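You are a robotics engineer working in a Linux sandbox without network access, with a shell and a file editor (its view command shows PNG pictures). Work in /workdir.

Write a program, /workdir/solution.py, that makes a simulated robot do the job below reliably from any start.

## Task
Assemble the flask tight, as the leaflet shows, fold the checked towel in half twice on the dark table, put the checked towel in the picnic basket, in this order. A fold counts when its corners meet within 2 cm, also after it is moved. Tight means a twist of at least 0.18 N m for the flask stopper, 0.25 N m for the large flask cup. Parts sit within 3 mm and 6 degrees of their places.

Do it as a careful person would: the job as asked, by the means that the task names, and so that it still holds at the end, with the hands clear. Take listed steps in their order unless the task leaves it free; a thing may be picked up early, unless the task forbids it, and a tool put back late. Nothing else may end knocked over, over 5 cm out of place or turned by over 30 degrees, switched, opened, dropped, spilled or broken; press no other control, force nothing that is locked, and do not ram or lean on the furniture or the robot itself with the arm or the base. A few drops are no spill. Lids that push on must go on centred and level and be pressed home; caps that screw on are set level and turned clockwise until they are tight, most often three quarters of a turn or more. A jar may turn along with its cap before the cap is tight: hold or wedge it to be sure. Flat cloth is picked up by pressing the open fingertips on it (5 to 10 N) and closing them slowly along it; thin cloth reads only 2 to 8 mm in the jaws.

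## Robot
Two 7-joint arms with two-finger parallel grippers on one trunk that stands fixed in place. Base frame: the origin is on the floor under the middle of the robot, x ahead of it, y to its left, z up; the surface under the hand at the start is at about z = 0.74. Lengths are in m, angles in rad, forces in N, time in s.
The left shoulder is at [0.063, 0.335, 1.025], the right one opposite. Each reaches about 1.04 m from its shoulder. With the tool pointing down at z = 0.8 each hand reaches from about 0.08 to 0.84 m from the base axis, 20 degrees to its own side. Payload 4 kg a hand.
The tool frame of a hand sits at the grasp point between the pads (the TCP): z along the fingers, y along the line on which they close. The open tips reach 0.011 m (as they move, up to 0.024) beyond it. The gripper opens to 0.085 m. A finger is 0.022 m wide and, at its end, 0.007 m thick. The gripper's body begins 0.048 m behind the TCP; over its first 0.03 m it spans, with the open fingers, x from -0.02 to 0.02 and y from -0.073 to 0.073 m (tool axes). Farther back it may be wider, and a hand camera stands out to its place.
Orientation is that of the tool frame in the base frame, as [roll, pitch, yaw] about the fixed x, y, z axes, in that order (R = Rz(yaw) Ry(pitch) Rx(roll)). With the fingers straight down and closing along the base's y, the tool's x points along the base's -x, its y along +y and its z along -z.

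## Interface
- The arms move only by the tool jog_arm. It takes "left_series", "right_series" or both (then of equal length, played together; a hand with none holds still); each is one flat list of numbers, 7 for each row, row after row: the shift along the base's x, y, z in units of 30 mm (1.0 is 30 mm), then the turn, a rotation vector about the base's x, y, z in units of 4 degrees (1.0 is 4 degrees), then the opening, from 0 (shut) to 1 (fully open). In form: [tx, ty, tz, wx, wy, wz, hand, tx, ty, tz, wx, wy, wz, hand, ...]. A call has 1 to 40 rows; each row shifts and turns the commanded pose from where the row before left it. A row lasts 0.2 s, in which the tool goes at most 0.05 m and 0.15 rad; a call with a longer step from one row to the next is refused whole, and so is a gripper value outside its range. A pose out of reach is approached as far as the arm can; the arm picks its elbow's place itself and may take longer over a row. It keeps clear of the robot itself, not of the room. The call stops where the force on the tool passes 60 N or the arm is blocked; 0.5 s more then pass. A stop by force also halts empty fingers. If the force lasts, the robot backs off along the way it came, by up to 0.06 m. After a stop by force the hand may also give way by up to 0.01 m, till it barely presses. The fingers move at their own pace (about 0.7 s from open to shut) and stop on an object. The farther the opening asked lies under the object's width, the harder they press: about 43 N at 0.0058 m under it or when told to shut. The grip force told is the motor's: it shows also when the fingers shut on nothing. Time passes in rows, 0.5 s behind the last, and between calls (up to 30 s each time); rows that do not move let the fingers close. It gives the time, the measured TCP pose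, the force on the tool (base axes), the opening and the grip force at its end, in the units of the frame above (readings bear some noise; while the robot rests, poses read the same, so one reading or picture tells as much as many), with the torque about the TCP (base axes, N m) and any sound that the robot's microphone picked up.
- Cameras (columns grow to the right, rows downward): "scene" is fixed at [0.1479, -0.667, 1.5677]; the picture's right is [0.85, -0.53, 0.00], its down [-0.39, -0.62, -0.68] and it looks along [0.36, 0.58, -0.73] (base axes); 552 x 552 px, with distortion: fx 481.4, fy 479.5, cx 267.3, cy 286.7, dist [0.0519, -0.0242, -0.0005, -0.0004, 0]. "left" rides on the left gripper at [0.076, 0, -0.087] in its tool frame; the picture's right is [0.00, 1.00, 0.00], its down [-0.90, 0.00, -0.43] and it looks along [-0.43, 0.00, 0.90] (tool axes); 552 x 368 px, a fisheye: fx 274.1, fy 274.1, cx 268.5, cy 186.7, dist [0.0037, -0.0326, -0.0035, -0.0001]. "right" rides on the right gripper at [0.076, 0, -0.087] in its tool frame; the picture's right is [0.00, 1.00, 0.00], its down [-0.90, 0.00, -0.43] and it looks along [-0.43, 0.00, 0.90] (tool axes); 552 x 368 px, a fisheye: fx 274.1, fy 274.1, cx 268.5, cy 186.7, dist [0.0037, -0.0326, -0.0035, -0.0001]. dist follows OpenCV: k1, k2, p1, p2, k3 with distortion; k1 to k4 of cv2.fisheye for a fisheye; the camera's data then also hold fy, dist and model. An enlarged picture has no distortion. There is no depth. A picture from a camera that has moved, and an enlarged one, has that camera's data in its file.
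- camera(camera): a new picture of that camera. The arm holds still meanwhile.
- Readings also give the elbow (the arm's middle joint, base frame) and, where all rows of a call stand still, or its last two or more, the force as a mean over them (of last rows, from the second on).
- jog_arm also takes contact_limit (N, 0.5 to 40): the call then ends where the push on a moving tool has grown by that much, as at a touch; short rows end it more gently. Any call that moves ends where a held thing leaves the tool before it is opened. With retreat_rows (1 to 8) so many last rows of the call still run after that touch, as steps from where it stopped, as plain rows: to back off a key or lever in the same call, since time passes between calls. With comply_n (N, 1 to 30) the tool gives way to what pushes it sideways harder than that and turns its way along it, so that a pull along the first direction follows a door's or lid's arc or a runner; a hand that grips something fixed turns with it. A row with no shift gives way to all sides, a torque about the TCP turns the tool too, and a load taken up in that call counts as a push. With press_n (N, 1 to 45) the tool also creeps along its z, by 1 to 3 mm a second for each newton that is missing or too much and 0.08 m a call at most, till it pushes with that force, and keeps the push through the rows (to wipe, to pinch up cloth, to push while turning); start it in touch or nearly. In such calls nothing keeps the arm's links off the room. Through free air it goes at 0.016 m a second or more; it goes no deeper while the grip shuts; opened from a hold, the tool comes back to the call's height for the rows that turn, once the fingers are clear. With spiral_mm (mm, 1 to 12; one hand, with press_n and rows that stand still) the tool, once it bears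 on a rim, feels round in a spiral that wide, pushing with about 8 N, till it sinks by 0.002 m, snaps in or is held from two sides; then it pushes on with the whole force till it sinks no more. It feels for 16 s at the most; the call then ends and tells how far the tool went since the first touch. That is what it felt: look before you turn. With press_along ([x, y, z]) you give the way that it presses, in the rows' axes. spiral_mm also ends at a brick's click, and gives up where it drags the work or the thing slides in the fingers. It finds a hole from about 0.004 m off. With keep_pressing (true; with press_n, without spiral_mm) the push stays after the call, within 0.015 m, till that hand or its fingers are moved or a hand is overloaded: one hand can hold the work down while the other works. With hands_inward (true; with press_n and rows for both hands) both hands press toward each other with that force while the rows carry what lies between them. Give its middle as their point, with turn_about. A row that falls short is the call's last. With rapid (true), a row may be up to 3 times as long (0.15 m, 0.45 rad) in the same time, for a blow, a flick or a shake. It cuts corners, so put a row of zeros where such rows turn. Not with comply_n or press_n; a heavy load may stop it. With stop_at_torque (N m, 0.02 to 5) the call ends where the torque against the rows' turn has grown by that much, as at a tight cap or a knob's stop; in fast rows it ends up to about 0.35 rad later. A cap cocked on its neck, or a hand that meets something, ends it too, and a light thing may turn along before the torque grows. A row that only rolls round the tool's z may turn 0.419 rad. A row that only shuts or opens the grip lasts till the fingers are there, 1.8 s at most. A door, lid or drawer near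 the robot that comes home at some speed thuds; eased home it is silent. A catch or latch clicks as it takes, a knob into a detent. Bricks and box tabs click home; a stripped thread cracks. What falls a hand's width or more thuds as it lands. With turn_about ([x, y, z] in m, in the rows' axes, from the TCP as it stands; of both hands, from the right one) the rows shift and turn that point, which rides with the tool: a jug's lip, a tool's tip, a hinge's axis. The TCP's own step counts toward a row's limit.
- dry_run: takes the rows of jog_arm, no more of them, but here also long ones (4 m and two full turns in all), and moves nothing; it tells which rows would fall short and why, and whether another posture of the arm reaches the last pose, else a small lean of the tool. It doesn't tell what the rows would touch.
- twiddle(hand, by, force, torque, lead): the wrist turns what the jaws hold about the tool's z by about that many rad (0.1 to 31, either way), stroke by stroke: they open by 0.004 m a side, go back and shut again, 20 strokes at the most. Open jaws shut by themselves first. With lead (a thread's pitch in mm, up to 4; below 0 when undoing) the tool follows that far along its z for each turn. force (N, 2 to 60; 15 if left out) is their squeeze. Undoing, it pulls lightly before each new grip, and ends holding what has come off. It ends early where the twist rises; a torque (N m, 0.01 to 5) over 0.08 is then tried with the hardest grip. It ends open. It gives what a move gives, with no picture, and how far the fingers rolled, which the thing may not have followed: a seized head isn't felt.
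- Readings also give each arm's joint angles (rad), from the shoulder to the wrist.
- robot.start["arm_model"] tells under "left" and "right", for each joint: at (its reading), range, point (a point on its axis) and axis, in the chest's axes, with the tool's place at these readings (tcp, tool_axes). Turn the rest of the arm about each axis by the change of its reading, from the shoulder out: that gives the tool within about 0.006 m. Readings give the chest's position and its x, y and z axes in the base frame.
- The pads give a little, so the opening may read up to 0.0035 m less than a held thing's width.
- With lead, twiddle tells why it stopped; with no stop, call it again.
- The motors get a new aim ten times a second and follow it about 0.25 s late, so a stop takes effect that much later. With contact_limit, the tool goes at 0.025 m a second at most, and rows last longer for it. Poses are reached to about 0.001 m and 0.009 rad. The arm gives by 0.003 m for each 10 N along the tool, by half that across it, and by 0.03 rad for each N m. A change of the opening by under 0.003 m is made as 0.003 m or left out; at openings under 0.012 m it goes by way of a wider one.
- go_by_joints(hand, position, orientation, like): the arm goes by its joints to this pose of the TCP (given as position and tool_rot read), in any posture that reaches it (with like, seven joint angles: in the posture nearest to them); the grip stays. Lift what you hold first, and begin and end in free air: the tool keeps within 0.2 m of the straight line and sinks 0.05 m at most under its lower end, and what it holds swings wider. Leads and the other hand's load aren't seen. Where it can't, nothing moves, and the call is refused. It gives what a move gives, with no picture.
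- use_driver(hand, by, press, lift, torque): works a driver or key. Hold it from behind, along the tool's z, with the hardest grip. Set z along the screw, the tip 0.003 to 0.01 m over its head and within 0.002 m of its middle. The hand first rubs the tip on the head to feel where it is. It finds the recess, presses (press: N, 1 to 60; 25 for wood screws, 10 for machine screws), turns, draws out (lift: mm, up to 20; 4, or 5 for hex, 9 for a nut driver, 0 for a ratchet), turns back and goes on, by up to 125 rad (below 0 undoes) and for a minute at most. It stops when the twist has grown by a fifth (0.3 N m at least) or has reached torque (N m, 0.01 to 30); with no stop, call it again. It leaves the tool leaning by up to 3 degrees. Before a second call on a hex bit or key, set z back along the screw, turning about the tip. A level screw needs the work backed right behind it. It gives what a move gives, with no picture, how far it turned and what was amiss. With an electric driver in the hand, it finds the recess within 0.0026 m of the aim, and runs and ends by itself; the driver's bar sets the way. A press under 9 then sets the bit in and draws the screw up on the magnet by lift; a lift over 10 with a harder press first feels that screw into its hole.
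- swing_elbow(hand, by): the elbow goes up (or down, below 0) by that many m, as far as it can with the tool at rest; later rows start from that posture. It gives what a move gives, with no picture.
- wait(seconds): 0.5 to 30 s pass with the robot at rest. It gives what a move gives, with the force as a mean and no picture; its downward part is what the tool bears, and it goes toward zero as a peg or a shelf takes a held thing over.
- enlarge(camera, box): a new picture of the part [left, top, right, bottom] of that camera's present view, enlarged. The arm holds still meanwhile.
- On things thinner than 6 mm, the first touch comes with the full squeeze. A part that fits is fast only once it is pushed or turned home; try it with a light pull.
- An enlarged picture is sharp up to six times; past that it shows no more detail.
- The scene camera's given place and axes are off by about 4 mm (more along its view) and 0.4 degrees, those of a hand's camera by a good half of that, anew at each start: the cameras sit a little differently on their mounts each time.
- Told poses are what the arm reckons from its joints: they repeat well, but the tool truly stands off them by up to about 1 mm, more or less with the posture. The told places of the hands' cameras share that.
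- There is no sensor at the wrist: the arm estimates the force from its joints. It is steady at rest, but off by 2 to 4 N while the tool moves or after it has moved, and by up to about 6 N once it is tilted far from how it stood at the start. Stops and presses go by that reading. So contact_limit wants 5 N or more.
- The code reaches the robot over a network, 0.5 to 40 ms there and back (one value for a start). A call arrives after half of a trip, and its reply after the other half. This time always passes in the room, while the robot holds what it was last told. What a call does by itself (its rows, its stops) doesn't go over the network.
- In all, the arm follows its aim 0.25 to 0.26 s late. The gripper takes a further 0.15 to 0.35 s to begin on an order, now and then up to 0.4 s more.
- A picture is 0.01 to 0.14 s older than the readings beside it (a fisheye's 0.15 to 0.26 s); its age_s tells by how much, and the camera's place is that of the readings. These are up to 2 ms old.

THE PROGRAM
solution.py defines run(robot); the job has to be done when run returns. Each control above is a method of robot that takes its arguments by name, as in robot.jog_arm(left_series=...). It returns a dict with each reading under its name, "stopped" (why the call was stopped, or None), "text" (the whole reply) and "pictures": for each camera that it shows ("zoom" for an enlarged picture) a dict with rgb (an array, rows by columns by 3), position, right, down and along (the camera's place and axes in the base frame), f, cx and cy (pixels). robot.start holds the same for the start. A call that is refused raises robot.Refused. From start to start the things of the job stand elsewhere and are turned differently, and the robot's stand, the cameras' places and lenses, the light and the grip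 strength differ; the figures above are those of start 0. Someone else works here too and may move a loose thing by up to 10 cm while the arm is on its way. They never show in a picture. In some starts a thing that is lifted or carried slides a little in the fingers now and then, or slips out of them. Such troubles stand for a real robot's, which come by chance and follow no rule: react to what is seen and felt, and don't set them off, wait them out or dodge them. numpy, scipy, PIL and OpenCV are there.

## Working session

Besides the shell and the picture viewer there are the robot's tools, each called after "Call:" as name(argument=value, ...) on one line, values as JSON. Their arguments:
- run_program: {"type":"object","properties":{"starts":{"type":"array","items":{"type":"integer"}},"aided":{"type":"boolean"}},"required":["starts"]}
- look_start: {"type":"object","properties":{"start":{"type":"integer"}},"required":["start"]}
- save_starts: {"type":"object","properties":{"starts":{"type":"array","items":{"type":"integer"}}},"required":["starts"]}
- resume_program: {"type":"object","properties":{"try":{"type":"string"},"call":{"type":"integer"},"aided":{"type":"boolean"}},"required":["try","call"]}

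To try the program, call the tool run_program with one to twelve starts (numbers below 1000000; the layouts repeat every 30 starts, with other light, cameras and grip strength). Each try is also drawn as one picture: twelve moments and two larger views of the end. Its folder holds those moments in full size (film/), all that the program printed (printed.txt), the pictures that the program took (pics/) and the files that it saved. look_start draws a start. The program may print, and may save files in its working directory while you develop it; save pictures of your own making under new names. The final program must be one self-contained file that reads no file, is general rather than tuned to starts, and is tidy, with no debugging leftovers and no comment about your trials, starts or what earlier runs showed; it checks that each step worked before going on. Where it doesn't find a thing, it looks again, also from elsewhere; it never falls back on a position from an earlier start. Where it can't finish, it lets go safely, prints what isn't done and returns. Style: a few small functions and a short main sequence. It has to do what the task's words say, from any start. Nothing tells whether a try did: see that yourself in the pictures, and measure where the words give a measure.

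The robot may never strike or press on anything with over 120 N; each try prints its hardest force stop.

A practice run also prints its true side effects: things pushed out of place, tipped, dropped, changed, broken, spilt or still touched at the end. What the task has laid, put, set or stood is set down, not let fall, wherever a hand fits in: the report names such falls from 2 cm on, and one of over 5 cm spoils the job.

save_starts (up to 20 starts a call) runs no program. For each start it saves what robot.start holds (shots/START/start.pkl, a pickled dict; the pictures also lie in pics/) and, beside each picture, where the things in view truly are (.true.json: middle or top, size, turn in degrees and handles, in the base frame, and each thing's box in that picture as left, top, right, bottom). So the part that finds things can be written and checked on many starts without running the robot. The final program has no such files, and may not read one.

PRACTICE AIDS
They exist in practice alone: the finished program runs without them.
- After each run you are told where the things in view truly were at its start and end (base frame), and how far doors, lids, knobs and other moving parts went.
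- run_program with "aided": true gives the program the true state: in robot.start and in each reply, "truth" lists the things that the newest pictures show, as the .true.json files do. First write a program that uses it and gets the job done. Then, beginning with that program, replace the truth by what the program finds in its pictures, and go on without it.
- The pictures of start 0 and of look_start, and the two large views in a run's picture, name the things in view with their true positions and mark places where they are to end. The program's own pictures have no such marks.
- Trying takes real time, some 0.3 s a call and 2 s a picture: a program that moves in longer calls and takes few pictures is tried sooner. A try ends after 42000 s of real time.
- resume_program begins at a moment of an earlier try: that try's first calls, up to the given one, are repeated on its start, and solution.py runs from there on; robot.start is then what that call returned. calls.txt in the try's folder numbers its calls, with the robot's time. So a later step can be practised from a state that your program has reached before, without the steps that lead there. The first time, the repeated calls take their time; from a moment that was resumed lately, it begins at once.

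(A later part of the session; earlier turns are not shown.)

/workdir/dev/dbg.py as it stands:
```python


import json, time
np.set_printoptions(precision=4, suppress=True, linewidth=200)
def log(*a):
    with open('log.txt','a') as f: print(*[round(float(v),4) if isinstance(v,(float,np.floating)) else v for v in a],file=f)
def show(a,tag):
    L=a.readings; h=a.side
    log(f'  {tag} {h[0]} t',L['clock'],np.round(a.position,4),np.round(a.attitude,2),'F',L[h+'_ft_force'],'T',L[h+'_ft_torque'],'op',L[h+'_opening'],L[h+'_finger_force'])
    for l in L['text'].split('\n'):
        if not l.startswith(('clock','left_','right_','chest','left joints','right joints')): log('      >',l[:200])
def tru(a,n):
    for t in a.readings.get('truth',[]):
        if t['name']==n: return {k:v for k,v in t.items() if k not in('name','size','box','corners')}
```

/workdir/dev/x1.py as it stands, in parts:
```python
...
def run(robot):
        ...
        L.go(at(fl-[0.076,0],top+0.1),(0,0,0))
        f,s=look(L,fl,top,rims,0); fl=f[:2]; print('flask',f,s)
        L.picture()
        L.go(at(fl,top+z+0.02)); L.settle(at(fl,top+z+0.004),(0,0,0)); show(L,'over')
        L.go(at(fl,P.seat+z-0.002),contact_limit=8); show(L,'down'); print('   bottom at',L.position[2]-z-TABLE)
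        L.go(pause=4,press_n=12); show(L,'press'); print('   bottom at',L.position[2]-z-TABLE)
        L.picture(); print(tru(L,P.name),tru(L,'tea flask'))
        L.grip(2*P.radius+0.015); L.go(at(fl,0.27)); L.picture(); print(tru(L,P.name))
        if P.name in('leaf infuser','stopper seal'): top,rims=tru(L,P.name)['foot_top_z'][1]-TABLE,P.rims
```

```bash
cd /workdir; D=$(ls -d runs/* | tail -1); grep -v '^  over' $D/log.txt | sed "s/'//g; s/foot_top_z/z/g; s/array//g"| cut -c1-250
```

```text
tea flask [(([0.516, 0.284]), np.float64(0.04)), (([ 0.562, -0.646]), np.float64(-0.01))]
cork sleeve [(([0.652, 0.194]), np.float64(0.4)), (([ 0.592, -0.39 ]), np.float64(-0.14))]
grip band [(([0.396, 0.294]), np.float64(-0.05)), (([ 0.632, -0.356]), np.float64(-0.97))]
shoulder ring [(([0.514, 0.382]), np.float64(-0.12)), (([0.378, 0.714]), np.float64(-0.43))]
leaf infuser [(([0.708, 0.436]), np.float64(0.34)), (([ 0.624, -0.672]), np.float64(-0.08))]
stopper seal [(([0.562, 0.096]), np.float64(0.23)), (([0.418, 0.666]), np.float64(-0.11))]
flask stopper [(([0.614, 0.278]), np.float64(0.08)), (([0.634, 0.61 ]), np.float64(0.04))]
small flask cup [(([0.544, 0.174]), np.float64(0.3)), (([ 0.368, -0.676]), np.float64(0.09))]
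large flask cup [(([0.636, 0.386]), np.float64(0.25)), (([0.83 , 0.016]), np.float64(-0.57))]
measure tea flask [-0.0007 -0.0019  0.    ] 4.99 [254.0117 253.4829 252.2832]
measure tea flask [-0.0019 -0.0012  0.    ] 2.78 [148.4229 142.9258 132.0479]
measure tea flask [-0.0028 -0.0019  0.    ] 3.08 [173.25   167.5117 157.    ]
calibrate [ 0.5142  0.2819 -0.0002 -0.001 ] [0.0002]
measure cork sleeve [-0.0006 -0.0007  0.    ] 1.96 [138.2305 101.2744  62.1025]
pick cork sleeve 0.0498 [-0.3  0.   0. ]
  shut l t 58.5 [0.6515 0.1922 0.81  ] [-0.3  0.   0. ] F [-0.1, 1.6, -0.4] T [-0.09, 0.06, -0.08] op 0.0603 16.0
in hand [ 0.0004 -0.0003 -0.    ] 1.79 0.0603
measure tea flask [-0.0017 -0.0013  0.    ] 2.77 [143.9043 138.8828 128.543 ]
in hand [ 0.0001 -0.0006  0.    ] 1.6 0.0603
      > 2.67 times; it has an f, cx and cy of its own
  down l t 72.7 [0.5145 0.2815 0.8564] [-0.12  0.    0.  ] F [0.6, 2.1, -0.3] T [-0.22, 0.11, 0.17] op 0.0603 16.2
foot 0.046
{centre: [0.514, 0.282, 0.8], yaw: -108.0, tilt: 0, z: [0.77, 0.83]} {centre: [0.514, 0.281, 0.821], yaw: 170.0, tilt: 0, z: [0.74, 0.902]}
joints [ 2.475 -0.703  1.84   1.573  0.689  1.395 -0.583]
measure grip band [-0.003  -0.0011  0.    ] 2.47 [191.106  146.9883  38.7373]
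pick grip band 0.0265 [-1.2  0.   0. ]
  shut l t 88.4 [0.3932 0.2918 0.7668] [-1.2  0.   0. ] F [-1.2, 1.0, 0.6] T [-0.17, -0.07, 0.0] op 0.0603 16.6
in hand [ 0.001  -0.0006 -0.    ] 1.78 0.0603
measure tea flask [-0.0003  0.0012  0.    ] 2.64 [160.1436 155.2031 142.9473]
in hand [ 0.0015 -0.0009 -0.    ] 1.52 0.0603
      > 2.62 times; it has an f, cx and cy of its own
  down l t 105.8 [0.5142 0.2814 0.857 ] [-0.12  0.    0.  ] F [0.4, 0.9, 0.9] T [-0.14, 0.24, 0.1] op 0.0603 16.7
foot 0.0906
  press l t 107.3 [0.515  0.2818 0.854 ] [-0.12  0.    0.  ] F [-2.1, 0.9, 15.4] T [-0.02, 0.05, 0.23] op 0.06 16.4
foot 0.0876
{centre: [0.514, 0.282, 0.839], yaw: 50.0, tilt: 0, z: [0.83, 0.848]} {centre: [0.514, 0.281, 0.821], yaw: 170.0, tilt: 0, z: [0.74, 0.902]}
joints [ 2.489 -0.677  1.908  1.587  0.648  1.349 -0.541]
measure shoulder ring [-0.0014 -0.0022  0.    ] 2.05 [152.2988  78.4688  36.2412]
pick shoulder ring 0.022 [0.9 0.  0. ]
  shut l t 121.1 [0.5126 0.3786 0.7604] [0.9 0.  0. ] F [1.0, 1.0, -1.5] T [-0.16, 0.11, -0.1] op 0.0567 21.9
in hand [ 0.0006 -0.0006  0.    ] 1.56 0.0567
measure tea flask [0.0005 0.0012 0.    ] 2.86 [165.7627 160.0005 148.2656]
in hand [ 0.0009 -0.0008  0.    ] 1.06 0.0567
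      > 2.85 times; it has an f, cx and cy of its own
  down l t 135.2 [0.5149 0.2818 0.8903] [-0.12 -0.   -0.01] F [0.0, 0.8, -0.1] T [-0.15, 0.06, 0.07] op 0.0567 22.0
      > stopped in row 2 (left hand): the force on the tool changed by as much as was asked; the commanded pose now lies on the rows line, as far along as the tool got
foot 0.1289
  press l t 136.7 [0.5155 0.2816 0.8866] [-0.12  0.   -0.  ] F [-1.5, 0.7, 11.8] T [-0.07, 0.02, 0.11] op 0.0567 21.3
foot 0.1252
{centre: [0.515, 0.282, 0.875], yaw: 41.0, tilt: 0, z: [0.87, 0.88]} {centre: [0.514, 0.281, 0.821], yaw: 170.0, tilt: 0, z: [0.74, 0.902]}
joints [ 2.485 -0.67   1.909  1.587  0.644  1.344 -0.536]
measure leaf infuser [-0.0014 -0.0022  0.    ] 2.44 [131.4932 125.7471 113.7891]
pick leaf infuser 0.0385 [0.15 0.   0.  ]
  shut l t 150.6 [0.7068 0.4329 0.8085] [0.15 0.   0.  ] F [-0.5, 0.8, -0.1] T [0.01, -0.05, -0.06] op 0.0348 21.5
in hand [ 0.0011 -0.0006  0.    ] 3.7 0.0348
measure tea flask [-0.0001  0.0011  0.    ] 2.86 [171.1299 164.998  154.2197]
in hand [ 0.001  -0.0007  0.    ] 2.91 0.0348
      > 4.23 times; it has an f, cx and cy of its own
  down l t 164.4 [0.5147 0.2824 0.9278] [-0.12  0.   -0.  ] F [0.7, 1.7, 0.4] T [-0.16, 0.13, 0.06] op 0.0348 21.6
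      > stopped in row 2 (left hand): the force on the tool changed by as much as was asked; the commanded pose now lies on the rows line, as far along as the tool got
foot 0.1199
  press l t 165.9 [0.5156 0.2815 0.9247] [-0.12  0.01 -0.  ] F [-0.3, 2.8, 14.6] T [-0.17, 0.16, 0.05] op 0.0345 21.9
foot 0.1168
{centre: [0.515, 0.281, 0.885], yaw: 122.0, tilt: 0, z: [0.86, 0.91]} {centre: [0.514, 0.281, 0.821], yaw: 170.0, tilt: 0, z: [0.74, 0.902]}
joints [ 2.492 -0.653  1.937  1.592  0.627  1.332 -0.522]
measure stopper seal [-0.0024 -0.0011  0.    ] 1.87 [134.5195  44.4883  37.9736]
pick stopper seal 0.0289 [-0.75  0.    0.  ]
  shut l t 178.9 [0.5595 0.094  0.7671] [-0.75  0.    0.  ] F [0.2, 0.8, -1.6] T [-0.2, 0.05, -0.07] op 0.0345 16.8
in hand [-0.0001 -0.0006  0.    ] 1.66 0.0345
measure leaf infuser [0.0008 0.0006 0.    ] 1.9 [157.4609 150.8984 140.5469]
in hand [ 0.0001 -0.0007  0.    ] 1.58 0.0345
      > 4.12 times; it has an f, cx and cy of its own
  down l t 192.2 [0.5162 0.2817 0.9353] [-0.12  0.    0.  ] F [1.0, 0.4, 0.4] T [-0.17, 0.12, 0.01] op 0.0345 16.4
      > stopped in row 1 (left hand): the force on the tool changed by as much as was asked; the commanded pose now lies on the rows line, as far along as the tool got
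foot 0.1674
  press l t 193.7 [0.5167 0.2811 0.9318] [-0.12  0.01  0.  ] F [0.3, 1.6, 15.4] T [-0.18, 0.2, -0.04] op 0.0339 15.4
foot 0.1639
{centre: [0.515, 0.281, 0.913], yaw: 35.0, tilt: 1, z: [0.907, 0.919]} {centre: [0.514, 0.281, 0.821], yaw: 171.0, tilt: 0, z: [0.74, 0.902]}
joints [ 2.499 -0.66   1.937  1.58   0.625  1.342 -0.517]
measure flask stopper [-0.0013 -0.0018  0.    ] 1.31 [98.1641 94.4141 87.5781]
pick flask stopper 0.0216 [-0.15  0.    0.  ]
  shut l t 209.5 [0.6114 0.2753 0.774 ] [-0.15  0.    0.  ] F [1.3, 1.9, -1.3] T [-0.13, 0.24, -0.12] op 0.0348 21.6
in hand [ 0.0012 -0.0007 -0.    ] 0.8 0.0348
measure stopper seal [0.0001 0.0012 0.    ] 3.29 [161.0454  54.2017  46.6318]
in hand [ 0.0018 -0.0006  0.    ] 0.63 0.0348
      > 3.99 times; it has an f, cx and cy of its own
  down l t 223.1 [0.5157 0.2814 0.9498] [ 2.18 -0.   -0.  ] F [1.6, 1.7, -1.5] T [-0.19, 0.13, 0.07] op 0.0348 22.0
      > stopped in row 1 (left hand): the force on the tool changed by as much as was asked; the commanded pose now lies on the rows line, as far along as the tool got
foot 0.1759
  press l t 224.6 [0.5161 0.2813 0.9496] [ 2.18 -0.   -0.01] F [-1.1, 2.5, 15.6] T [-0.15, 0.26, 0.01] op 0.0348 21.7
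foot 0.1757
  turn l t 227.4 [0.5162 0.2806 0.9404] [ 1.03  0.01 -0.01] F [-3.2, 1.4, 23.1] T [0.14, -0.02, 0.16] op 0.0345 17.2
foot 0.1665 [ 1.033   0.007  -0.0086] {centre: [0.516, 0.281, 0.927], yaw: -62.0, tilt: 0, z: [0.915, 0.938]} {centre: [0.516, 0.281, 0.821], yaw: 170.0, tilt: 0, z: [0.74, 0.902]}
  turn l t 229.8 [0.5187 0.281  0.9398] [-0.11  0.01 -0.01] F [1.5, 1.7, 24.8] T [-0.22, -0.1, 0.07] op 0.0345 17.2
foot 0.1659 [-0.11    0.012  -0.0086] {centre: [0.519, 0.281, 0.927], yaw: -127.0, tilt: 0, z: [0.915, 0.938]} {centre: [0.519, 0.281, 0.821], yaw: 162.0, tilt: 0, z: [0.74, 0.902]}
  turn l t 232.4 [0.5165 0.2769 0.9399] [-1.26  0.01 -0.01] F [1.1, -3.6, 26.2] T [-0.23, 0.55, 0.04] op 0.0345 17.4
foot 0.166 [-1.264   0.012  -0.0056] {centre: [0.517, 0.276, 0.926], yaw: 167.0, tilt: 1, z: [0.915, 0.938]} {centre: [0.517, 0.274, 0.821], yaw: 140.0, tilt: 1, z: [0.74, 0.903]}
  turn l t 234.8 [0.5174 0.2812 0.9398] [-2.41 -0.01  0.  ] F [4.9, 4.2, 22.4] T [-0.11, 0.3, 0.09] op 0.0345 16.6
foot 0.1659 [-2.409  -0.012   0.0004] {centre: [0.517, 0.281, 0.926], yaw: 101.0, tilt: 1, z: [0.914, 0.938]} {centre: [0.518, 0.281, 0.821], yaw: 81.0, tilt: 1, z: [0.74, 0.903]}
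  turn l t 247.9 [0.5195 0.2799 0.9243] [ 1.4   0.01 -0.01] F [0.3, 1.7, -0.5] T [-0.1, 0.34, -0.07] op 0.0345 22.8
      > stopped in row 8 (left hand): the torque grew by the amount asked; the commanded pose is now the measured one
foot 0.1504 [ 1.404   0.005  -0.0056] {centre: [0.518, 0.274, 0.926], yaw: 74.0, tilt: 0, z: [0.914, 0.937]} {centre: [0.518, 0.274, 0.821], yaw: 66.0, tilt: 0, z: [0.74, 0.902]}
{centre: [0.518, 0.274, 0.926], yaw: 74.0, tilt: 0, z: [0.914, 0.937]} {centre: [0.518, 0.274, 0.821], yaw: 66.0, tilt: 0, z: [0.74, 0.902]}
joints [ 2.555 -0.565  2.1    1.576  0.511  1.278 -1.934]
measure small flask cup [-0.0016 -0.0011  0.    ] 1.81 [170.8867 161.3706 142.9155]
pick small flask cup 0.0285 [-0.45  0.    0.  ]
  shut l t 262.1 [0.5428 0.1725 0.7896] [-0.45  0.    0.  ] F [1.1, 1.3, -1.1] T [-0.04, 0.11, 0.01] op 0.0444 21.8
in hand [ 0.0022 -0.0005 -0.    ] 0.27 0.0444
measure flask stopper [ 0.0035 -0.0062  0.    ] 2.04 [68.2969 65.1699 61.9141]
in hand [ 0.0023 -0.0006  0.    ] 0.94 0.0444
      > 3.13 times; it has an f, cx and cy of its own
  down l t 274.3 [0.5192 0.2742 0.9419] [-0.13  0.   -0.  ] F [1.7, 1.5, 2.1] T [-0.08, 0.32, 0.0] op 0.0444 22.0
      > stopped in row 2 (left hand): the force on the tool changed by as much as was asked; the commanded pose now lies on the rows line, as far along as the tool got
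foot 0.1522
  press l t 275.8 [0.5191 0.2741 0.9418] [-0.13  0.01  0.  ] F [0.8, 2.2, 13.6] T [-0.02, 0.32, 0.0] op 0.0444 22.1
foot 0.1521
{centre: [0.519, 0.274, 0.916], yaw: -99.0, tilt: 0, z: [0.892, 0.94]} {centre: [0.519, 0.274, 0.821], yaw: 66.0, tilt: 0, z: [0.74, 0.902]}
joints [ 2.485 -0.796  1.735  1.562  0.789  1.461 -0.661]
measure large flask cup [-0.0012 -0.0017  0.    ] 0.48 [62.8467 85.6523 65.5547]
```

```bash
cd /workdir && ls && cat mk.sh && wc -l src/*.py dev/*.py
```

```text
__pycache__
dev
mk.sh
pics
runs
shots
solution.py
src
start0
#!/bin/sh
cat src/*.py dev/dbg.py "$@" > solution.py && python3 -m py_compile solution.py
  226 src/a_core.py
  126 src/b_see.py
  129 src/c_table.py
  118 src/d_flask.py
   24 dev/cam.py
    4 dev/common.py
   14 dev/dbg.py
   31 dev/lib0.py
   13 dev/mont.py
   13 dev/t1.py
   14 dev/t2.py
   23 dev/t3.py
   28 dev/t4.py
   13 dev/t5.py
   12 dev/t6.py
   17 dev/tab.py
   58 dev/x1.py
   10 dev/x2.py
   11 dev/x3.py
  884 total
```

```bash
cd /workdir && cat src/a_core.py src/b_see.py
```

```text
"""Assemble the tea flask, fold the checked towel twice and lay it in the picnic basket."""
from collections import namedtuple

import cv2
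import numpy as np
from scipy import ndimage, optimize
from scipy.spatial.transform import Rotation

TABLE = 0.74                                # height of the table top
JAWS = 0.085                                # widest opening
LENS = np.array([0.076, 0.0, -0.087])       # hand camera in the tool frame
UP = np.array([0.0, 0.0, 1.0])
FLIP = np.diag([1.0, -1.0, -1.0])


class Failure(Exception):
    """A step could not be done."""


# ---------------------------------------------------------------- geometry

def at(xy, height):
    """The point that lies so high above the table."""
    return np.array([xy[0], xy[1], TABLE + height])


def heading(angle):
    return np.array([np.cos(angle), np.sin(angle)])


def bearing(vector):
    return np.arctan2(vector[1], vector[0])


def wrap(angle):
    return (angle + np.pi) % (2 * np.pi) - np.pi


def length(vector):
    return np.linalg.norm(vector, axis=-1)


def tool_axes(attitude):
    """Tool frame for (yaw, pitch, roll). At zero it points down with its camera on the +x side;
    pitch swings the fingertips toward the camera's side, roll swings them to the left of it."""
    yaw, pitch, roll = attitude
    return Rotation.from_euler("ZYX", [yaw, -pitch, roll]).as_matrix() @ FLIP


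def tip_reach(width):
    """How far the fingertips stand beyond the TCP at this opening."""
    return np.sqrt(0.0575 ** 2 - (width / 2 - 0.0052) ** 2) - 0.0333


# ---------------------------------------------------------------- arms

class Arm:
    """One arm with its gripper and camera; both arms share one dict of readings."""

    def __init__(self, robot, side, readings):
        self.robot, self.side, self.readings = robot, side, readings
        self.shoulder = np.array([0.063, 0.335 if side == "left" else -0.335, 1.025])
        self.width = min(self.opening, JAWS)
        self.lens_error = np.zeros(3)
        self.load = (0, 0)
        self.attitude = np.zeros(3)
        self.resync()

    def read(self, name):
        return np.array(self.readings[f"{self.side}_{name}"])

    @property
    def position(self):
        return self.read("position")

    @property
    def axes(self):
        return Rotation.from_euler("xyz", self.read("tool_rot")).as_matrix()

    @property
    def opening(self):
        return float(self.read("opening"))

    def call(self, control, **arguments):
        reply = getattr(self.robot, control)(**arguments)
        self.readings.update(reply)
        return reply

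    def resync(self):
        """Take the measured pose as the commanded one, with the yaw wound as the last joint is."""
        yaw, pitch, roll = Rotation.from_matrix(self.axes @ FLIP).as_euler("ZYX")
        wrist = self.position - 0.31 * self.axes[:, 2]
        wound = bearing(wrist - self.read("elbow")) + WINDING[self.side] * self.read("joint angles")[6]
        self.aim = self.position
        self.attitude = np.array([wound + wrap(yaw - wound), -pitch, roll])

    def reaches(self, position, attitude, margin=0.015):
        """Whether the arm, elbow up, gets to this pose with some play left in its joints."""
        axes = tool_axes(attitude)
        span = position - 0.31 * axes[:, 2] - self.shoulder
        reach = length(span)
        if not 0.245 + margin < reach < 0.735 - margin:
            return False
        slope = np.arcsin(span[2] / reach) - np.arccos((reach ** 2 + 0.314 ** 2 - 0.421 ** 2) / (0.628 * reach))
        forearm = np.append(np.cos(slope) * heading(bearing(span)), np.sin(slope))
        return forearm @ axes[:, 2] > np.cos(1.95) and abs(attitude[0] - bearing(span)) < 2.5

    def rows(self, poses):
        """Rows of jog_arm that lead through these (position, attitude) poses."""
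        rows, here, axes = [], self.aim, tool_axes(self.attitude)
        for position, attitude in poses:
            turned = tool_axes(attitude)
            turn = Rotation.from_matrix(turned @ axes.T).as_rotvec(degrees=True)
            rows += [*(position - here) / 0.03, *turn / 4, self.width / JAWS]
            here, axes = position, turned
        return [float(value) for value in rows]

    def line(self, position=None, attitude=None, step=0.04, count=None, start=None):
        """Evenly spaced poses from the present (or the given) pose to another."""
        here, held = start or (self.aim, self.attitude)
        position = here if position is None else np.asarray(position, float)
        attitude = held if attitude is None else np.asarray(attitude, float)
        count = count or int(max(length(position - here) / step, np.abs(attitude - held).sum() / 0.14)) + 1
        return [(here + (position - here) * k / count, held + (attitude - held) * k / count)
                for k in range(1, count + 1)]

    def go(self, position=None, attitude=None, step=0.04, pause=0, **options):
        poses = self.line(position, attitude, step)
        return play({self: poses + poses[-1:] * pause}, **options)

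    def grip(self, width):
        self.width = float(np.clip(width, 0, JAWS))
        return self.go()

    def settle(self, position, attitude):
        """Go to a pose and trim away what the joints' friction leaves over."""
        self.go(position, attitude, pause=1)
        for _ in range(4):
            miss = position - self.position
            lean = Rotation.from_matrix(tool_axes(attitude) @ self.axes.T).as_rotvec()
            if length(miss[:2]) < 0.0004 and length(lean[:2]) < 0.005:
                break
            row = [*0.7 * miss / 0.03, *0.5 * np.degrees(lean) / 4, self.width / JAWS]
            self.call("jog_arm", **{f"{self.side}_series": [float(value) for value in row]})

    def picture(self):
        return self.call("camera", camera=self.side)["pictures"][self.side]

    def close_up(self, centre, radius):
        """An enlarged picture of the level disc around this point."""
        first = self.robot.start["pictures"][self.side]
        turn = self.axes @ Rotation.from_euler("xyz", self.robot.start[f"{self.side}_tool_rot"]).as_matrix().T
        camera = dict(first, position=self.position + self.axes @ LENS,
                      **{name: turn @ first[name] for name in ("right", "down", "along")})
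        outline = project(camera, centre + radius * SPOKES)
        size = first["rgb"].shape[1::-1]
        box = np.clip([outline.min(0), outline.max(0)], 0, size).ravel()
        return self.call("enlarge", camera=self.side, box=[int(v) for v in box])["pictures"]["zoom"]


WINDING = {"left": -1, "right": 1}


def play(paths, **options):
    """Move one arm or both through their poses; True if all of them were reached."""
    count = max(map(len, paths.values()))
    paths = {arm: poses + poses[-1:] * (count - len(poses)) for arm, poses in paths.items()}
    for first in range(0, count, 40):
        part = {arm: poses[first:first + 40] for arm, poses in paths.items()}
        series = {f"{arm.side}_series": arm.rows(poses) for arm, poses in part.items()}
        reply = next(iter(paths)).call("jog_arm", **series, **options)
        arrived = not reply["stopped"] and "out of reach" not in reply["text"]
        for arm, poses in part.items():
            arm.aim, arm.attitude = poses[-1]
            if not arrived or "press_n" in options:
                arm.resync()
        if not arrived:
            return False
    return True


# ---------------------------------------------------------------- pictures

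SPOKES = np.array([[*heading(angle), 0] for angle in np.linspace(0, 2 * np.pi, 72, endpoint=False)])


def project(camera, points):
    """Pixel (column, row) of base-frame points."""
    offset = np.asarray(points) - camera["position"]
    x, y, z = (offset @ camera[name] for name in ("right", "down", "along"))
    if camera.get("model") == "fisheye":
        off_axis = np.hypot(x, y) + 1e-9
        angle = np.arctan2(off_axis, z)
        scale = angle * np.polyval([*camera["dist"][::-1], 1], angle ** 2) / off_axis
    else:
        scale = 1 / np.maximum(z, 1e-6)
    return np.stack([camera["cx"] + camera["f"] * x * scale,
                     camera["cy"] + camera.get("fy", camera["f"]) * y * scale], -1)


def sample(camera, points, image=None):
    """What the picture (or an image of the same view) shows at a 2-d array of points."""
    image = camera["rgb"] if image is None else image
    pixels = project(camera, points).astype(np.float32)
    return cv2.remap(image.astype(np.float32), pixels, None, cv2.INTER_LINEAR, borderMode=cv2.BORDER_REPLICATE)


def rim_contrast(camera, centre, radii):
    """For each radius, how strongly the colour changes across that circle, all the way round."""
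    polar = np.sqrt(sample(camera, centre + SPOKES[:, None] * radii[:, None]))
    return length(np.gradient(cv2.GaussianBlur(polar, (7, 1), 1.3), axis=1).mean(0))


def fit_rims(camera, guess, rims, span=0.006):
    """Centre of the level concentric rims near the guess, and how clear they are."""
    def contrast(shift, pitch):
        radii = np.arange(min(rims) - 0.0012, max(rims) + 0.0012, pitch)
        profile = rim_contrast(camera, guess + np.append(shift, 0) / 1000, radii)
        return sum(profile[np.abs(radii - rim) < 0.0007].max() for rim in rims)

    steps = np.arange(-span, span + 1e-6, 0.001) * 1000
    rough = max((np.array([x, y]) for x in steps for y in steps), key=lambda shift: contrast(shift, 0.0004))
    simplex = rough + [[0, 0], [0.5, 0], [0, 0.5]]
    best = optimize.minimize(lambda shift: -contrast(shift, 0.0001), rough, method="Nelder-Mead",
                             options={"initial_simplex": simplex, "xatol": 0.02, "fatol": 1e-3})
    return guess + np.append(best.x, 0) / 1000, -best.fun


def in_view(camera, points):
    """Which points a hand camera sees past its open fingers."""
    column, row = np.moveaxis(project(camera, points), -1, 0)
    u, v = (column - camera["cx"]) / camera["f"], (row - camera["cy"]) / camera["f"]
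    return (np.hypot(u, v) < 0.93) & (row > 1) & (v < 0.5) & ((v < 0.11) | (np.abs(u) < 0.26))


def tones(rgb, wood):
    """Log lightness, redness and blueness, each against the table's colour."""
    red, green, blue = np.moveaxis(np.log((rgb + 4.0) / (wood + 4.0)), -1, 0)
    return np.stack([green, red - green, blue - green], -1).astype(np.float32)


def wood_colour(camera):
    """The table's colour in this picture."""
    pixels = camera["rgb"][::3, ::3].reshape(-1, 3).astype(float) + 1
    red, green, blue = pixels.T
    brown = (red > 1.25 * green) & (red < 1.65 * green) & (green > 1.2 * blue) & (green < 1.7 * blue) & (red > 45)
    return np.median(pixels[brown] if brown.sum() > 200 else pixels, axis=0)


def annulus(inner, outer, pitch):
    """A filter that takes the mean between two radii."""
    steps = np.arange(-round(outer / pitch) - 1, round(outer / pitch) + 2) * pitch
    radius = np.hypot(*np.meshgrid(steps, steps))
    weights = np.clip(np.minimum(radius - inner, outer - radius) / pitch + 0.5, 0, 1)
    return (weights / weights.sum()).astype(np.float32)


def disc(radius):
    return cv2.getStructuringElement(cv2.MORPH_ELLIPSE, (2 * radius + 1, 2 * radius + 1))


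class Grid:
    """Square cells over a stretch of the table; the first index runs along x."""

    def __init__(self, low, high, pitch):
        self.low, self.pitch = np.array(low, float), pitch
        self.xy = np.stack(np.meshgrid(*(np.arange(a, b, pitch) for a, b in zip(low, high)), indexing="ij"), -1)
        self.shape = self.xy.shape[:2]

    def level(self, height):
        return np.dstack([self.xy, np.full(self.shape, TABLE + height)])

    def lookup(self, values, xy):
        index = np.moveaxis((np.asarray(xy)[..., :2] - self.low) / self.pitch, -1, 0)
        return ndimage.map_coordinates(values, index.reshape(2, -1), order=1, mode="nearest").reshape(index.shape[1:])


def hull(mask):
    """The filled convex hull of a mask."""
    filled = np.zeros(mask.shape, np.uint8)
    if mask.any():
        cv2.fillConvexPoly(filled, cv2.convexHull(cv2.findNonZero(mask.astype(np.uint8))), 1)
    return filled > 0


def blobs(mask):
    """The connected pieces of a mask, largest first."""
    labels, count = ndimage.label(mask)
    sizes = np.bincount(labels.ravel())[1:]
    return [labels == index + 1 for index in np.argsort(-sizes)[:20]] if count else []


def morph(mask, operation, radius):
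    return cv2.morphologyEx(mask.astype(np.uint8), operation, disc(radius)) > 0


# ---------------------------------------------------------------- the flask's parts

# Radii and heights in m. hole: radius of the bore; tone: the top face's colour, as tones() gives it;
# seat: height of the part's foot in the finished flask; hold: how much of its top the pads take.
Part = namedtuple("Part", "name radius hole height tone seat hold")
FLASK = Part("tea flask", 0.0300, 0.0148, 0.162, (0.70, -0.32, 0.29), 0.000, 0.030)
SLEEVE = Part("cork sleeve", 0.0303, 0.0273, 0.060, (0.25, -0.04, -0.05), 0.030, 0.008)
BAND = Part("grip band", 0.0303, 0.0273, 0.018, (0.42, -0.08, -0.65), 0.090, 0.010)
RING = Part("shoulder ring", 0.0282, 0.0239, 0.010, (0.15, 0.20, -0.12), 0.130, 0.008)
INFUSER = Part("leaf infuser", 0.0173, 0.0109, 0.050, (0.70, -0.31, 0.31), 0.118, 0.005)
SEAL = Part("stopper seal", 0.0174, 0.0079, 0.012, (-0.30, 0.65, 0.23), 0.164, 0.007)
STOPPER = Part("flask stopper", 0.0172, 0.0, 0.023, (-0.15, -0.30, 0.32), 0.168, 0.012)
SMALL_CUP = Part("small flask cup", 0.0219, 0.0, 0.048, (0.95, -0.32, 0.28), 0.150, 0.020)
LARGE_CUP = Part("large flask cup", 0.0267, 0.0, 0.062, (0.20, -0.65, 0.14), 0.140, 0.020)
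PARTS = (SLEEVE, BAND, RING, INFUSER, SEAL, STOPPER, SMALL_CUP, LARGE_CUP)
NECK = 0.0176                               # radius of the flask's lip
TONE_WEIGHTS = np.array([0.4, 1.5, 1.0], np.float32)


def face_radius(part):
    return NECK if part is FLASK else part.radius


def likeness(part, image, pitch):
    """For each cell of a level view in tones, how much it looks like the middle of the part's top."""
    def mean(values, inner, outer):
        return cv2.filter2D(values, -1, annulus(inner, outer, pitch))

    radius = 0.022 if part is FLASK else part.radius
    inner = part.hole + 0.0007 if part.hole else -1
    face = mean(image, inner, radius - 0.0007)
    contrast = [length(face - mean(image, radius + 0.002, radius + 0.006))]
    if part.hole:
        contrast.append(length(face - mean(image, part.hole - 0.005, part.hole - 0.001)))
    stray = mean(length((image - np.float32(part.tone)) * TONE_WEIGHTS), inner, radius - 0.0007)
    return np.minimum(np.mean(contrast, 0), 2 * np.min(contrast, 0)).clip(0, 0.6) - 2 * stray


def candidates(part, views, on_table):
    """The likeliest places of a part in these hand pictures, best first."""
    grid = Grid((0.2, -0.8), (0.95, 0.85), 0.002)
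    total, weight = np.zeros(grid.shape), np.zeros(grid.shape)
    points = grid.level(part.height)
    for view in views:
        row, column = ((view["position"][:2] - grid.low) / grid.pitch).astype(int)
        window = np.s_[max(row - 170, 0):row + 170, max(column - 140, 0):max(column + 140, 1)]
        seen = cv2.erode(in_view(view, points[window]).astype(np.uint8), disc(int(part.radius / grid.pitch)),
                         borderValue=0)
        rays = view["position"] - points[window]
        share = seen * (rays[..., 2] / length(rays)) ** 6
        total[window] += share * likeness(part, tones(sample(view, points[window]), wood_colour(view)), grid.pitch)
        weight[window] += share
    score = np.where((weight > 0.05) & on_table(grid.xy), total / (weight + 1e-9), -9)
    peaks = np.argwhere((score == ndimage.maximum_filter(score, 21)) & (score > -9))
    peaks = sorted(map(tuple, peaks), key=lambda cell: -score[cell])[:4]
    return [(grid.xy[cell], score[cell]) for cell in peaks]
```

```bash
cd /workdir && cat src/c_table.py src/d_flask.py dev/dbg.py dev/x3.py
```

```text
# ---------------------------------------------------------------- the table

Thing = namedtuple("Thing", "xy radius height")


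class Table:
    """What stands where: the top's edges, leaflets, low clutter, and loose things as upright cylinders."""

    def __init__(self, views):
        self.grid = grid = Grid((0.1, -1.1), (1.05, 0.95), 0.005)
        points, x = grid.level(0), grid.xy[..., 0]
        seen = np.array([in_view(view, points) for view in views])
        light, red, blue = np.moveaxis([tones(sample(view, points), wood_colour(view)) for view in views], -1, 0)
        wood = seen & (np.abs(light + 0.05) < 0.45) & (np.abs(red + 0.04) < 0.11) & (np.abs(blue - 0.04) < 0.12)
        grey = seen & (red < -0.17) & (blue > 0.12)
        self.bare = morph(wood.sum(0) > 0.25 * seen.sum(0), cv2.MORPH_OPEN, 1)
        self.front, self.back = np.percentile(x[blobs(morph(self.bare, cv2.MORPH_OPEN, 3))[0]], [0.2, 99.8])
        paper = (grey.sum(0) > 0.5 * seen.sum(0)) & ~self.bare & (x > self.front) & (x < self.back - 0.01)
        self.tall = x > self.back + 0.03
        for sheet in blobs(morph(morph(paper, cv2.MORPH_CLOSE, 1), cv2.MORPH_OPEN, 3)):
            if sheet.sum() > 150 and x[sheet].max() > self.back - 0.1 and x[sheet].min() > self.front + 0.15:
                self.tall |= hull(sheet)
        self.clutter = morph(~self.bare & (x > self.front + 0.02), cv2.MORPH_OPEN, 1) | self.tall
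        self.to_tall, self.to_clutter = self.distances(self.tall), self.distances(self.clutter)
        self.things = {}

    def distances(self, mask):
        return ndimage.distance_transform_edt(~mask) * self.grid.pitch

    def wipe(self, xy, radius):
        """Strike a loose thing's own traces from the clutter."""
        away = length(self.grid.xy - xy)
        labels, _ = ndimage.label(self.clutter)
        for label in set(labels[away < radius]) - {0}:
            trace = labels == label
            self.clutter &= ~(trace if away[trace].max() < radius + 0.06 else away < radius + 0.01)
        self.to_clutter = self.distances(self.clutter | self.tall)

    def holds(self, xy):
        """Whether a thing could stand at these places."""
        return (xy[..., 0] > self.front) & (xy[..., 0] < self.back) & (self.grid.lookup(self.to_tall, xy) > 0.01)

    def room(self, centres, radii, but=()):
        """The least gap between these balls and everything that stands on the table."""
        xy, height = centres[..., :2], centres[..., 2] - TABLE
        sides = [(self.grid.lookup(self.to_tall, xy), 0.29), (self.grid.lookup(self.to_clutter, xy), 0.075)]
        sides += [(length(xy - thing.xy) - thing.radius, thing.height)
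                  for name, thing in self.things.items() if name not in but]
        gaps = [np.hypot(np.maximum(across, 0), np.maximum(height - top, 0)) for across, top in sides]
        return (np.min(gaps, 0) - radii).min(-1)


def hand_balls(position, attitude, width, load=(0, 0)):
    """Balls that cover the hand and a load of this radius that hangs so deep under the TCP."""
    pad = width / 2
    paired = [(0, pad + 0.004, 0.008, 0.012), (0, pad + 0.012, -0.018, 0.015), (0, 0.052, -0.058, 0.022),
              (0.076, 0.02, -0.1, 0.03)]
    balls = paired + [(x, -y, z, radius) for x, y, z, radius in paired]
    balls = np.array(balls + [(0, 0, -z, 0.045) for z in (0.1, 0.15, 0.2, 0.25, 0.31)])
    centres, radii = position + balls[:, :3] @ tool_axes(attitude).T, balls[:, 3]
    if load[0]:
        centres, radii = np.vstack([centres, position - UP * (load[1] - load[0] / 2)]), np.append(radii, load[0])
    return centres, radii


def hand_room(table, poses, width, load=(0, 0), but=()):
    return min(table.room(*hand_balls(*pose, width, load), but) for pose in poses)


def draw_in(arm, position, attitude):
    """The place nearest to this one, at its height, that the arm reaches in this attitude."""
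    outward = np.append(heading(bearing(position - 0.31 * tool_axes(attitude)[:, 2] - arm.shoulder)), 0)
    for shift in sorted(np.arange(-0.3, 0.15, 0.01), key=abs):
        if arm.reaches(position + shift * outward, attitude, 0.008):
            return position + shift * outward
    return position


def travel(arm, table, position, attitude, load=(0, 0), pause=0):
    """Go up, across and down to a pose, as high as it takes to clear everything on the way."""
    routes = []
    for height in np.arange(max(arm.aim[2], position[2]) - TABLE, 0.48, 0.03):
        over_start = draw_in(arm, at(arm.aim, height), arm.attitude)
        over_end = draw_in(arm, at(position, height), attitude)
        across = arm.line(over_end, attitude, 0.035, start=(over_start, arm.attitude))
        across = [(draw_in(arm, *pose), pose[1]) for pose in across]
        room = hand_room(table, [(over_start, arm.attitude)] + across, arm.width, load)
        routes.append((min(room, 0.03) - 0.001 * height, [(over_start, arm.attitude), *across, (position, attitude)]))
        if room > 0.03:
            break
    poses = []
    for pose in max(routes, key=lambda route: route[0])[1]:
        poses += arm.line(*pose, step=0.045, start=poses[-1] if poses else None)
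    if not play({arm: poses + poses[-1:] * pause}):
        raise Failure(f"the {arm.side} arm was stopped on its way")


def best_attitude(arm, table, poses_of, width, pitches=(0,), but=()):
    """The attitude in which the arm reaches all poses_of(attitude) with the most room, or None."""
    choices = []
    for pitch in pitches:
        for yaw in np.arange(-3.6, 3.6, 0.15):
            attitude = np.array([yaw, pitch, 0])
            poses = [(position, attitude) for position in poses_of(attitude)]
            if all(arm.reaches(*pose) for pose in poses):
                room = hand_room(table, poses, width, but=but)
                twist = abs(yaw - bearing(poses[0][0] - arm.shoulder))
                choices.append((min(room, 0.025) - 0.002 * twist - 0.01 * abs(pitch), room, attitude))
    return max(choices, key=lambda choice: choice[0])[1:] if choices else (-1, None)


def rest(arm, table):
    """Park the arm high up on its own side."""
    travel(arm, table, np.array([0.42, 1.5 * arm.shoulder[1], 1.1]), (0, 0.3, 0))


def survey(left, right):
    """Hand pictures of the whole table, in a far row and a near row."""
    play({arm: arm.line([0.5, arm.shoulder[1], 1.1]) for arm in (left, right)})
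    views = []
    rows = [(0.58, 0.445, 1), (0.46, -0.15, -1)]
    for x, pitch, order in rows:
        for sideways in [(0.6, -0.2), (0.4, -0.4), (0.2, -0.6), (0.0, -0.75)][::order]:
            paths = {arm: arm.line([x, y, 1.08], (0, pitch, 0)) for arm, y in zip((left, right), sideways)}
            play({arm: poses + poses[-1:] * 2 for arm, poses in paths.items()})
            views += [left.picture(), right.picture()]
    return views


# ---------------------------------------------------------------- finding and carrying parts

def rims_of(part):
    return [radius for radius in (part.hole, face_radius(part)) if radius]


def lens_over(top, attitude):
    """Where the TCP stands when the hand camera looks straight down on this point."""
    return top + 0.187 * UP - tool_axes(attitude) @ LENS


def measure(arm, part, top):
    """The exact middle of the part's top face, expected near this point, or None if it isn't there."""
    picture = arm.close_up(top, part.radius + 0.016)
    centre, contrast = fit_rims(picture, top, rims_of(part), 0.009)
    face = sample(picture, (centre + (part.hole + face_radius(part)) / 2 * SPOKES)[None])[0]
    log("measure", part.name, centre - top, round(contrast, 2), np.median(face, 0))
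    if contrast < 0.5 * len(rims_of(part)):
        return None
    return (centre - arm.axes @ arm.lens_error)[:2]


def sight(arm, table, name, part, pitches=(0,)):
    """Look straight down on a thing whose top is this part, and note where it stands."""
    thing = table.things[name]
    top = at(thing.xy, thing.height)
    _, attitude = best_attitude(arm, table, lambda attitude: [lens_over(top, attitude)], arm.width, pitches)
    travel(arm, table, lens_over(top, attitude), attitude, arm.load, pause=3)
    xy = measure(arm, part, top)
    if xy is None:
        raise Failure(f"the {name} is not where it was")
    table.things[name] = thing._replace(xy=xy)
    return xy


def calibrate(arm, table):
    """Find the hand camera's sideways error by looking at the flask from three sides."""
    flask = table.things[FLASK.name]
    top = at(flask.xy, flask.height)
    equations, sightings = [], []
    for turn in (-1.4, 0, 1.4):
        attitude = (bearing(top - arm.shoulder) + turn, 0, 0)
        travel(arm, table, lens_over(top, attitude), attitude, pause=3)
        sightings.append(measure(arm, FLASK, top))
        equations.append(np.hstack([np.eye(2), arm.axes[:2, :2]]))
    solution, residue = np.linalg.lstsq(np.vstack(equations), np.hstack(sightings), rcond=None)[:2]
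    log("calibrate", solution, np.sqrt(residue))
    arm.lens_error += np.append(solution[2:], 0)


def grasp_height(part):
    """The TCP's height above the foot of a held part."""
    return part.height - part.hold + tip_reach(2 * part.radius)


def pick(arm, table, part):
    xy = sight(arm, table, part.name, part)
    grasp = at(xy, grasp_height(part))
    arm.width = min(2 * part.radius + 0.02, JAWS)
    room, attitude = best_attitude(arm, table, lambda _: [grasp, grasp + 0.05 * UP], arm.width, but=[part.name])
    log("pick", part.name, room, attitude)
    travel(arm, table, grasp + 0.04 * UP, attitude)
    arm.settle(grasp, attitude)
    arm.grip(2 * part.radius - 0.007)
    show(arm, "shut")
    in_hand(arm, part)
    del table.things[part.name]
    arm.load = (part.radius, grasp_height(part))
    arm.go(grasp + 0.03 * UP)


def in_hand(arm, part):
    arm.go(pause=1)
    top = arm.position + arm.axes[:, 2] * (grasp_height(part) - part.height)
    centre, contrast = fit_rims(arm.close_up(top, part.radius + 0.012), top, rims_of(part), 0.009)
    log("in hand", arm.axes.T @ (centre - top), round(contrast, 2), arm.opening)


def fit(arm, table, part, crown):
    xy = sight(arm, table, FLASK.name, crown)
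    flask = table.things[FLASK.name]
    hang = grasp_height(part)
    screw = part in (STOPPER, LARGE_CUP)
    attitude = np.array([bearing(xy - arm.shoulder[:2]) + 2.3 * screw, 0, 0])
    arm.go(at(arm.aim, max(arm.aim[2] - TABLE, flask.height + hang + 0.02)))
    arm.go(at(xy, arm.aim[2] - TABLE), attitude)
    arm.settle(at(xy, flask.height + hang + 0.004), attitude)
    in_hand(arm, part)
    show(arm, "over")
    arm.go(at(xy, max(part.seat + hang - 0.006, 0.117)), contact_limit=7)
    show(arm, "down"); log("foot", arm.position[2] - TABLE - hang)
    if part is not SLEEVE:
        arm.go(pause=4, press_n=15)
        show(arm, "press"); log("foot", arm.position[2] - TABLE - hang)
    if screw:
        for stroke in range(3):
            for k in range(4):
                done = not arm.go(attitude=arm.attitude - [1.15, 0, 0], press_n=25, stop_at_torque=0.35)
                show(arm, "turn"); log("foot", arm.position[2] - TABLE - hang, arm.attitude, tru(arm, part.name), tru(arm, FLASK.name))
                if done:
                    break
            if done:
                break
            arm.grip(2 * part.radius + 0.012)
            arm.go(attitude=attitude)
            arm.grip(2 * part.radius - 0.007)
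    arm.picture()
    arm.grip(2 * part.radius + 0.014)
    arm.load = (0, 0)
    arm.go(at(xy, 0.25))
    log(tru(arm, part.name), tru(arm, FLASK.name))
    top = part.seat + part.height
    if top > flask.height:
        table.things[FLASK.name] = flask._replace(height=top)
        return part
    return crown


import json, time
np.set_printoptions(precision=4, suppress=True, linewidth=200)
def log(*a):
    with open('log.txt','a') as f: print(*[round(float(v),4) if isinstance(v,(float,np.floating)) else v for v in a],file=f)
def show(a,tag):
    L=a.readings; h=a.side
    log(f'  {tag} {h[0]} t',L['clock'],np.round(a.position,4),np.round(a.attitude,2),'F',L[h+'_ft_force'],'T',L[h+'_ft_torque'],'op',L[h+'_opening'],L[h+'_finger_force'])
    for l in L['text'].split('\n'):
        if not l.startswith(('clock','left_','right_','chest','left joints','right joints')): log('      >',l[:200])
def tru(a,n):
    for t in a.readings.get('truth',[]):
        if t['name']==n: return {k:v for k,v in t.items() if k not in('name','size','box','corners')}

def run(robot):
    R=dict(robot.start); L=Arm(robot,'left',R); Rt=Arm(robot,'right',R)
    views=survey(L,Rt); table=Table(views)
    for p in (FLASK,)+PARTS:
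        C=candidates(p,views,table.holds); log(p.name,[(xy,round(s,2)) for xy,s in C[:2]])
        table.things[p.name]=Thing(C[0][0],p.radius,p.height); table.wipe(C[0][0],p.radius)
    rest(Rt,table); calibrate(L,table); crown=FLASK
    for p in PARTS:
        pick(L,table,p); crown=fit(L,table,p,crown); log('joints',L.read('joint angles'))
    rest(L,table); robot.camera(camera='scene')
```

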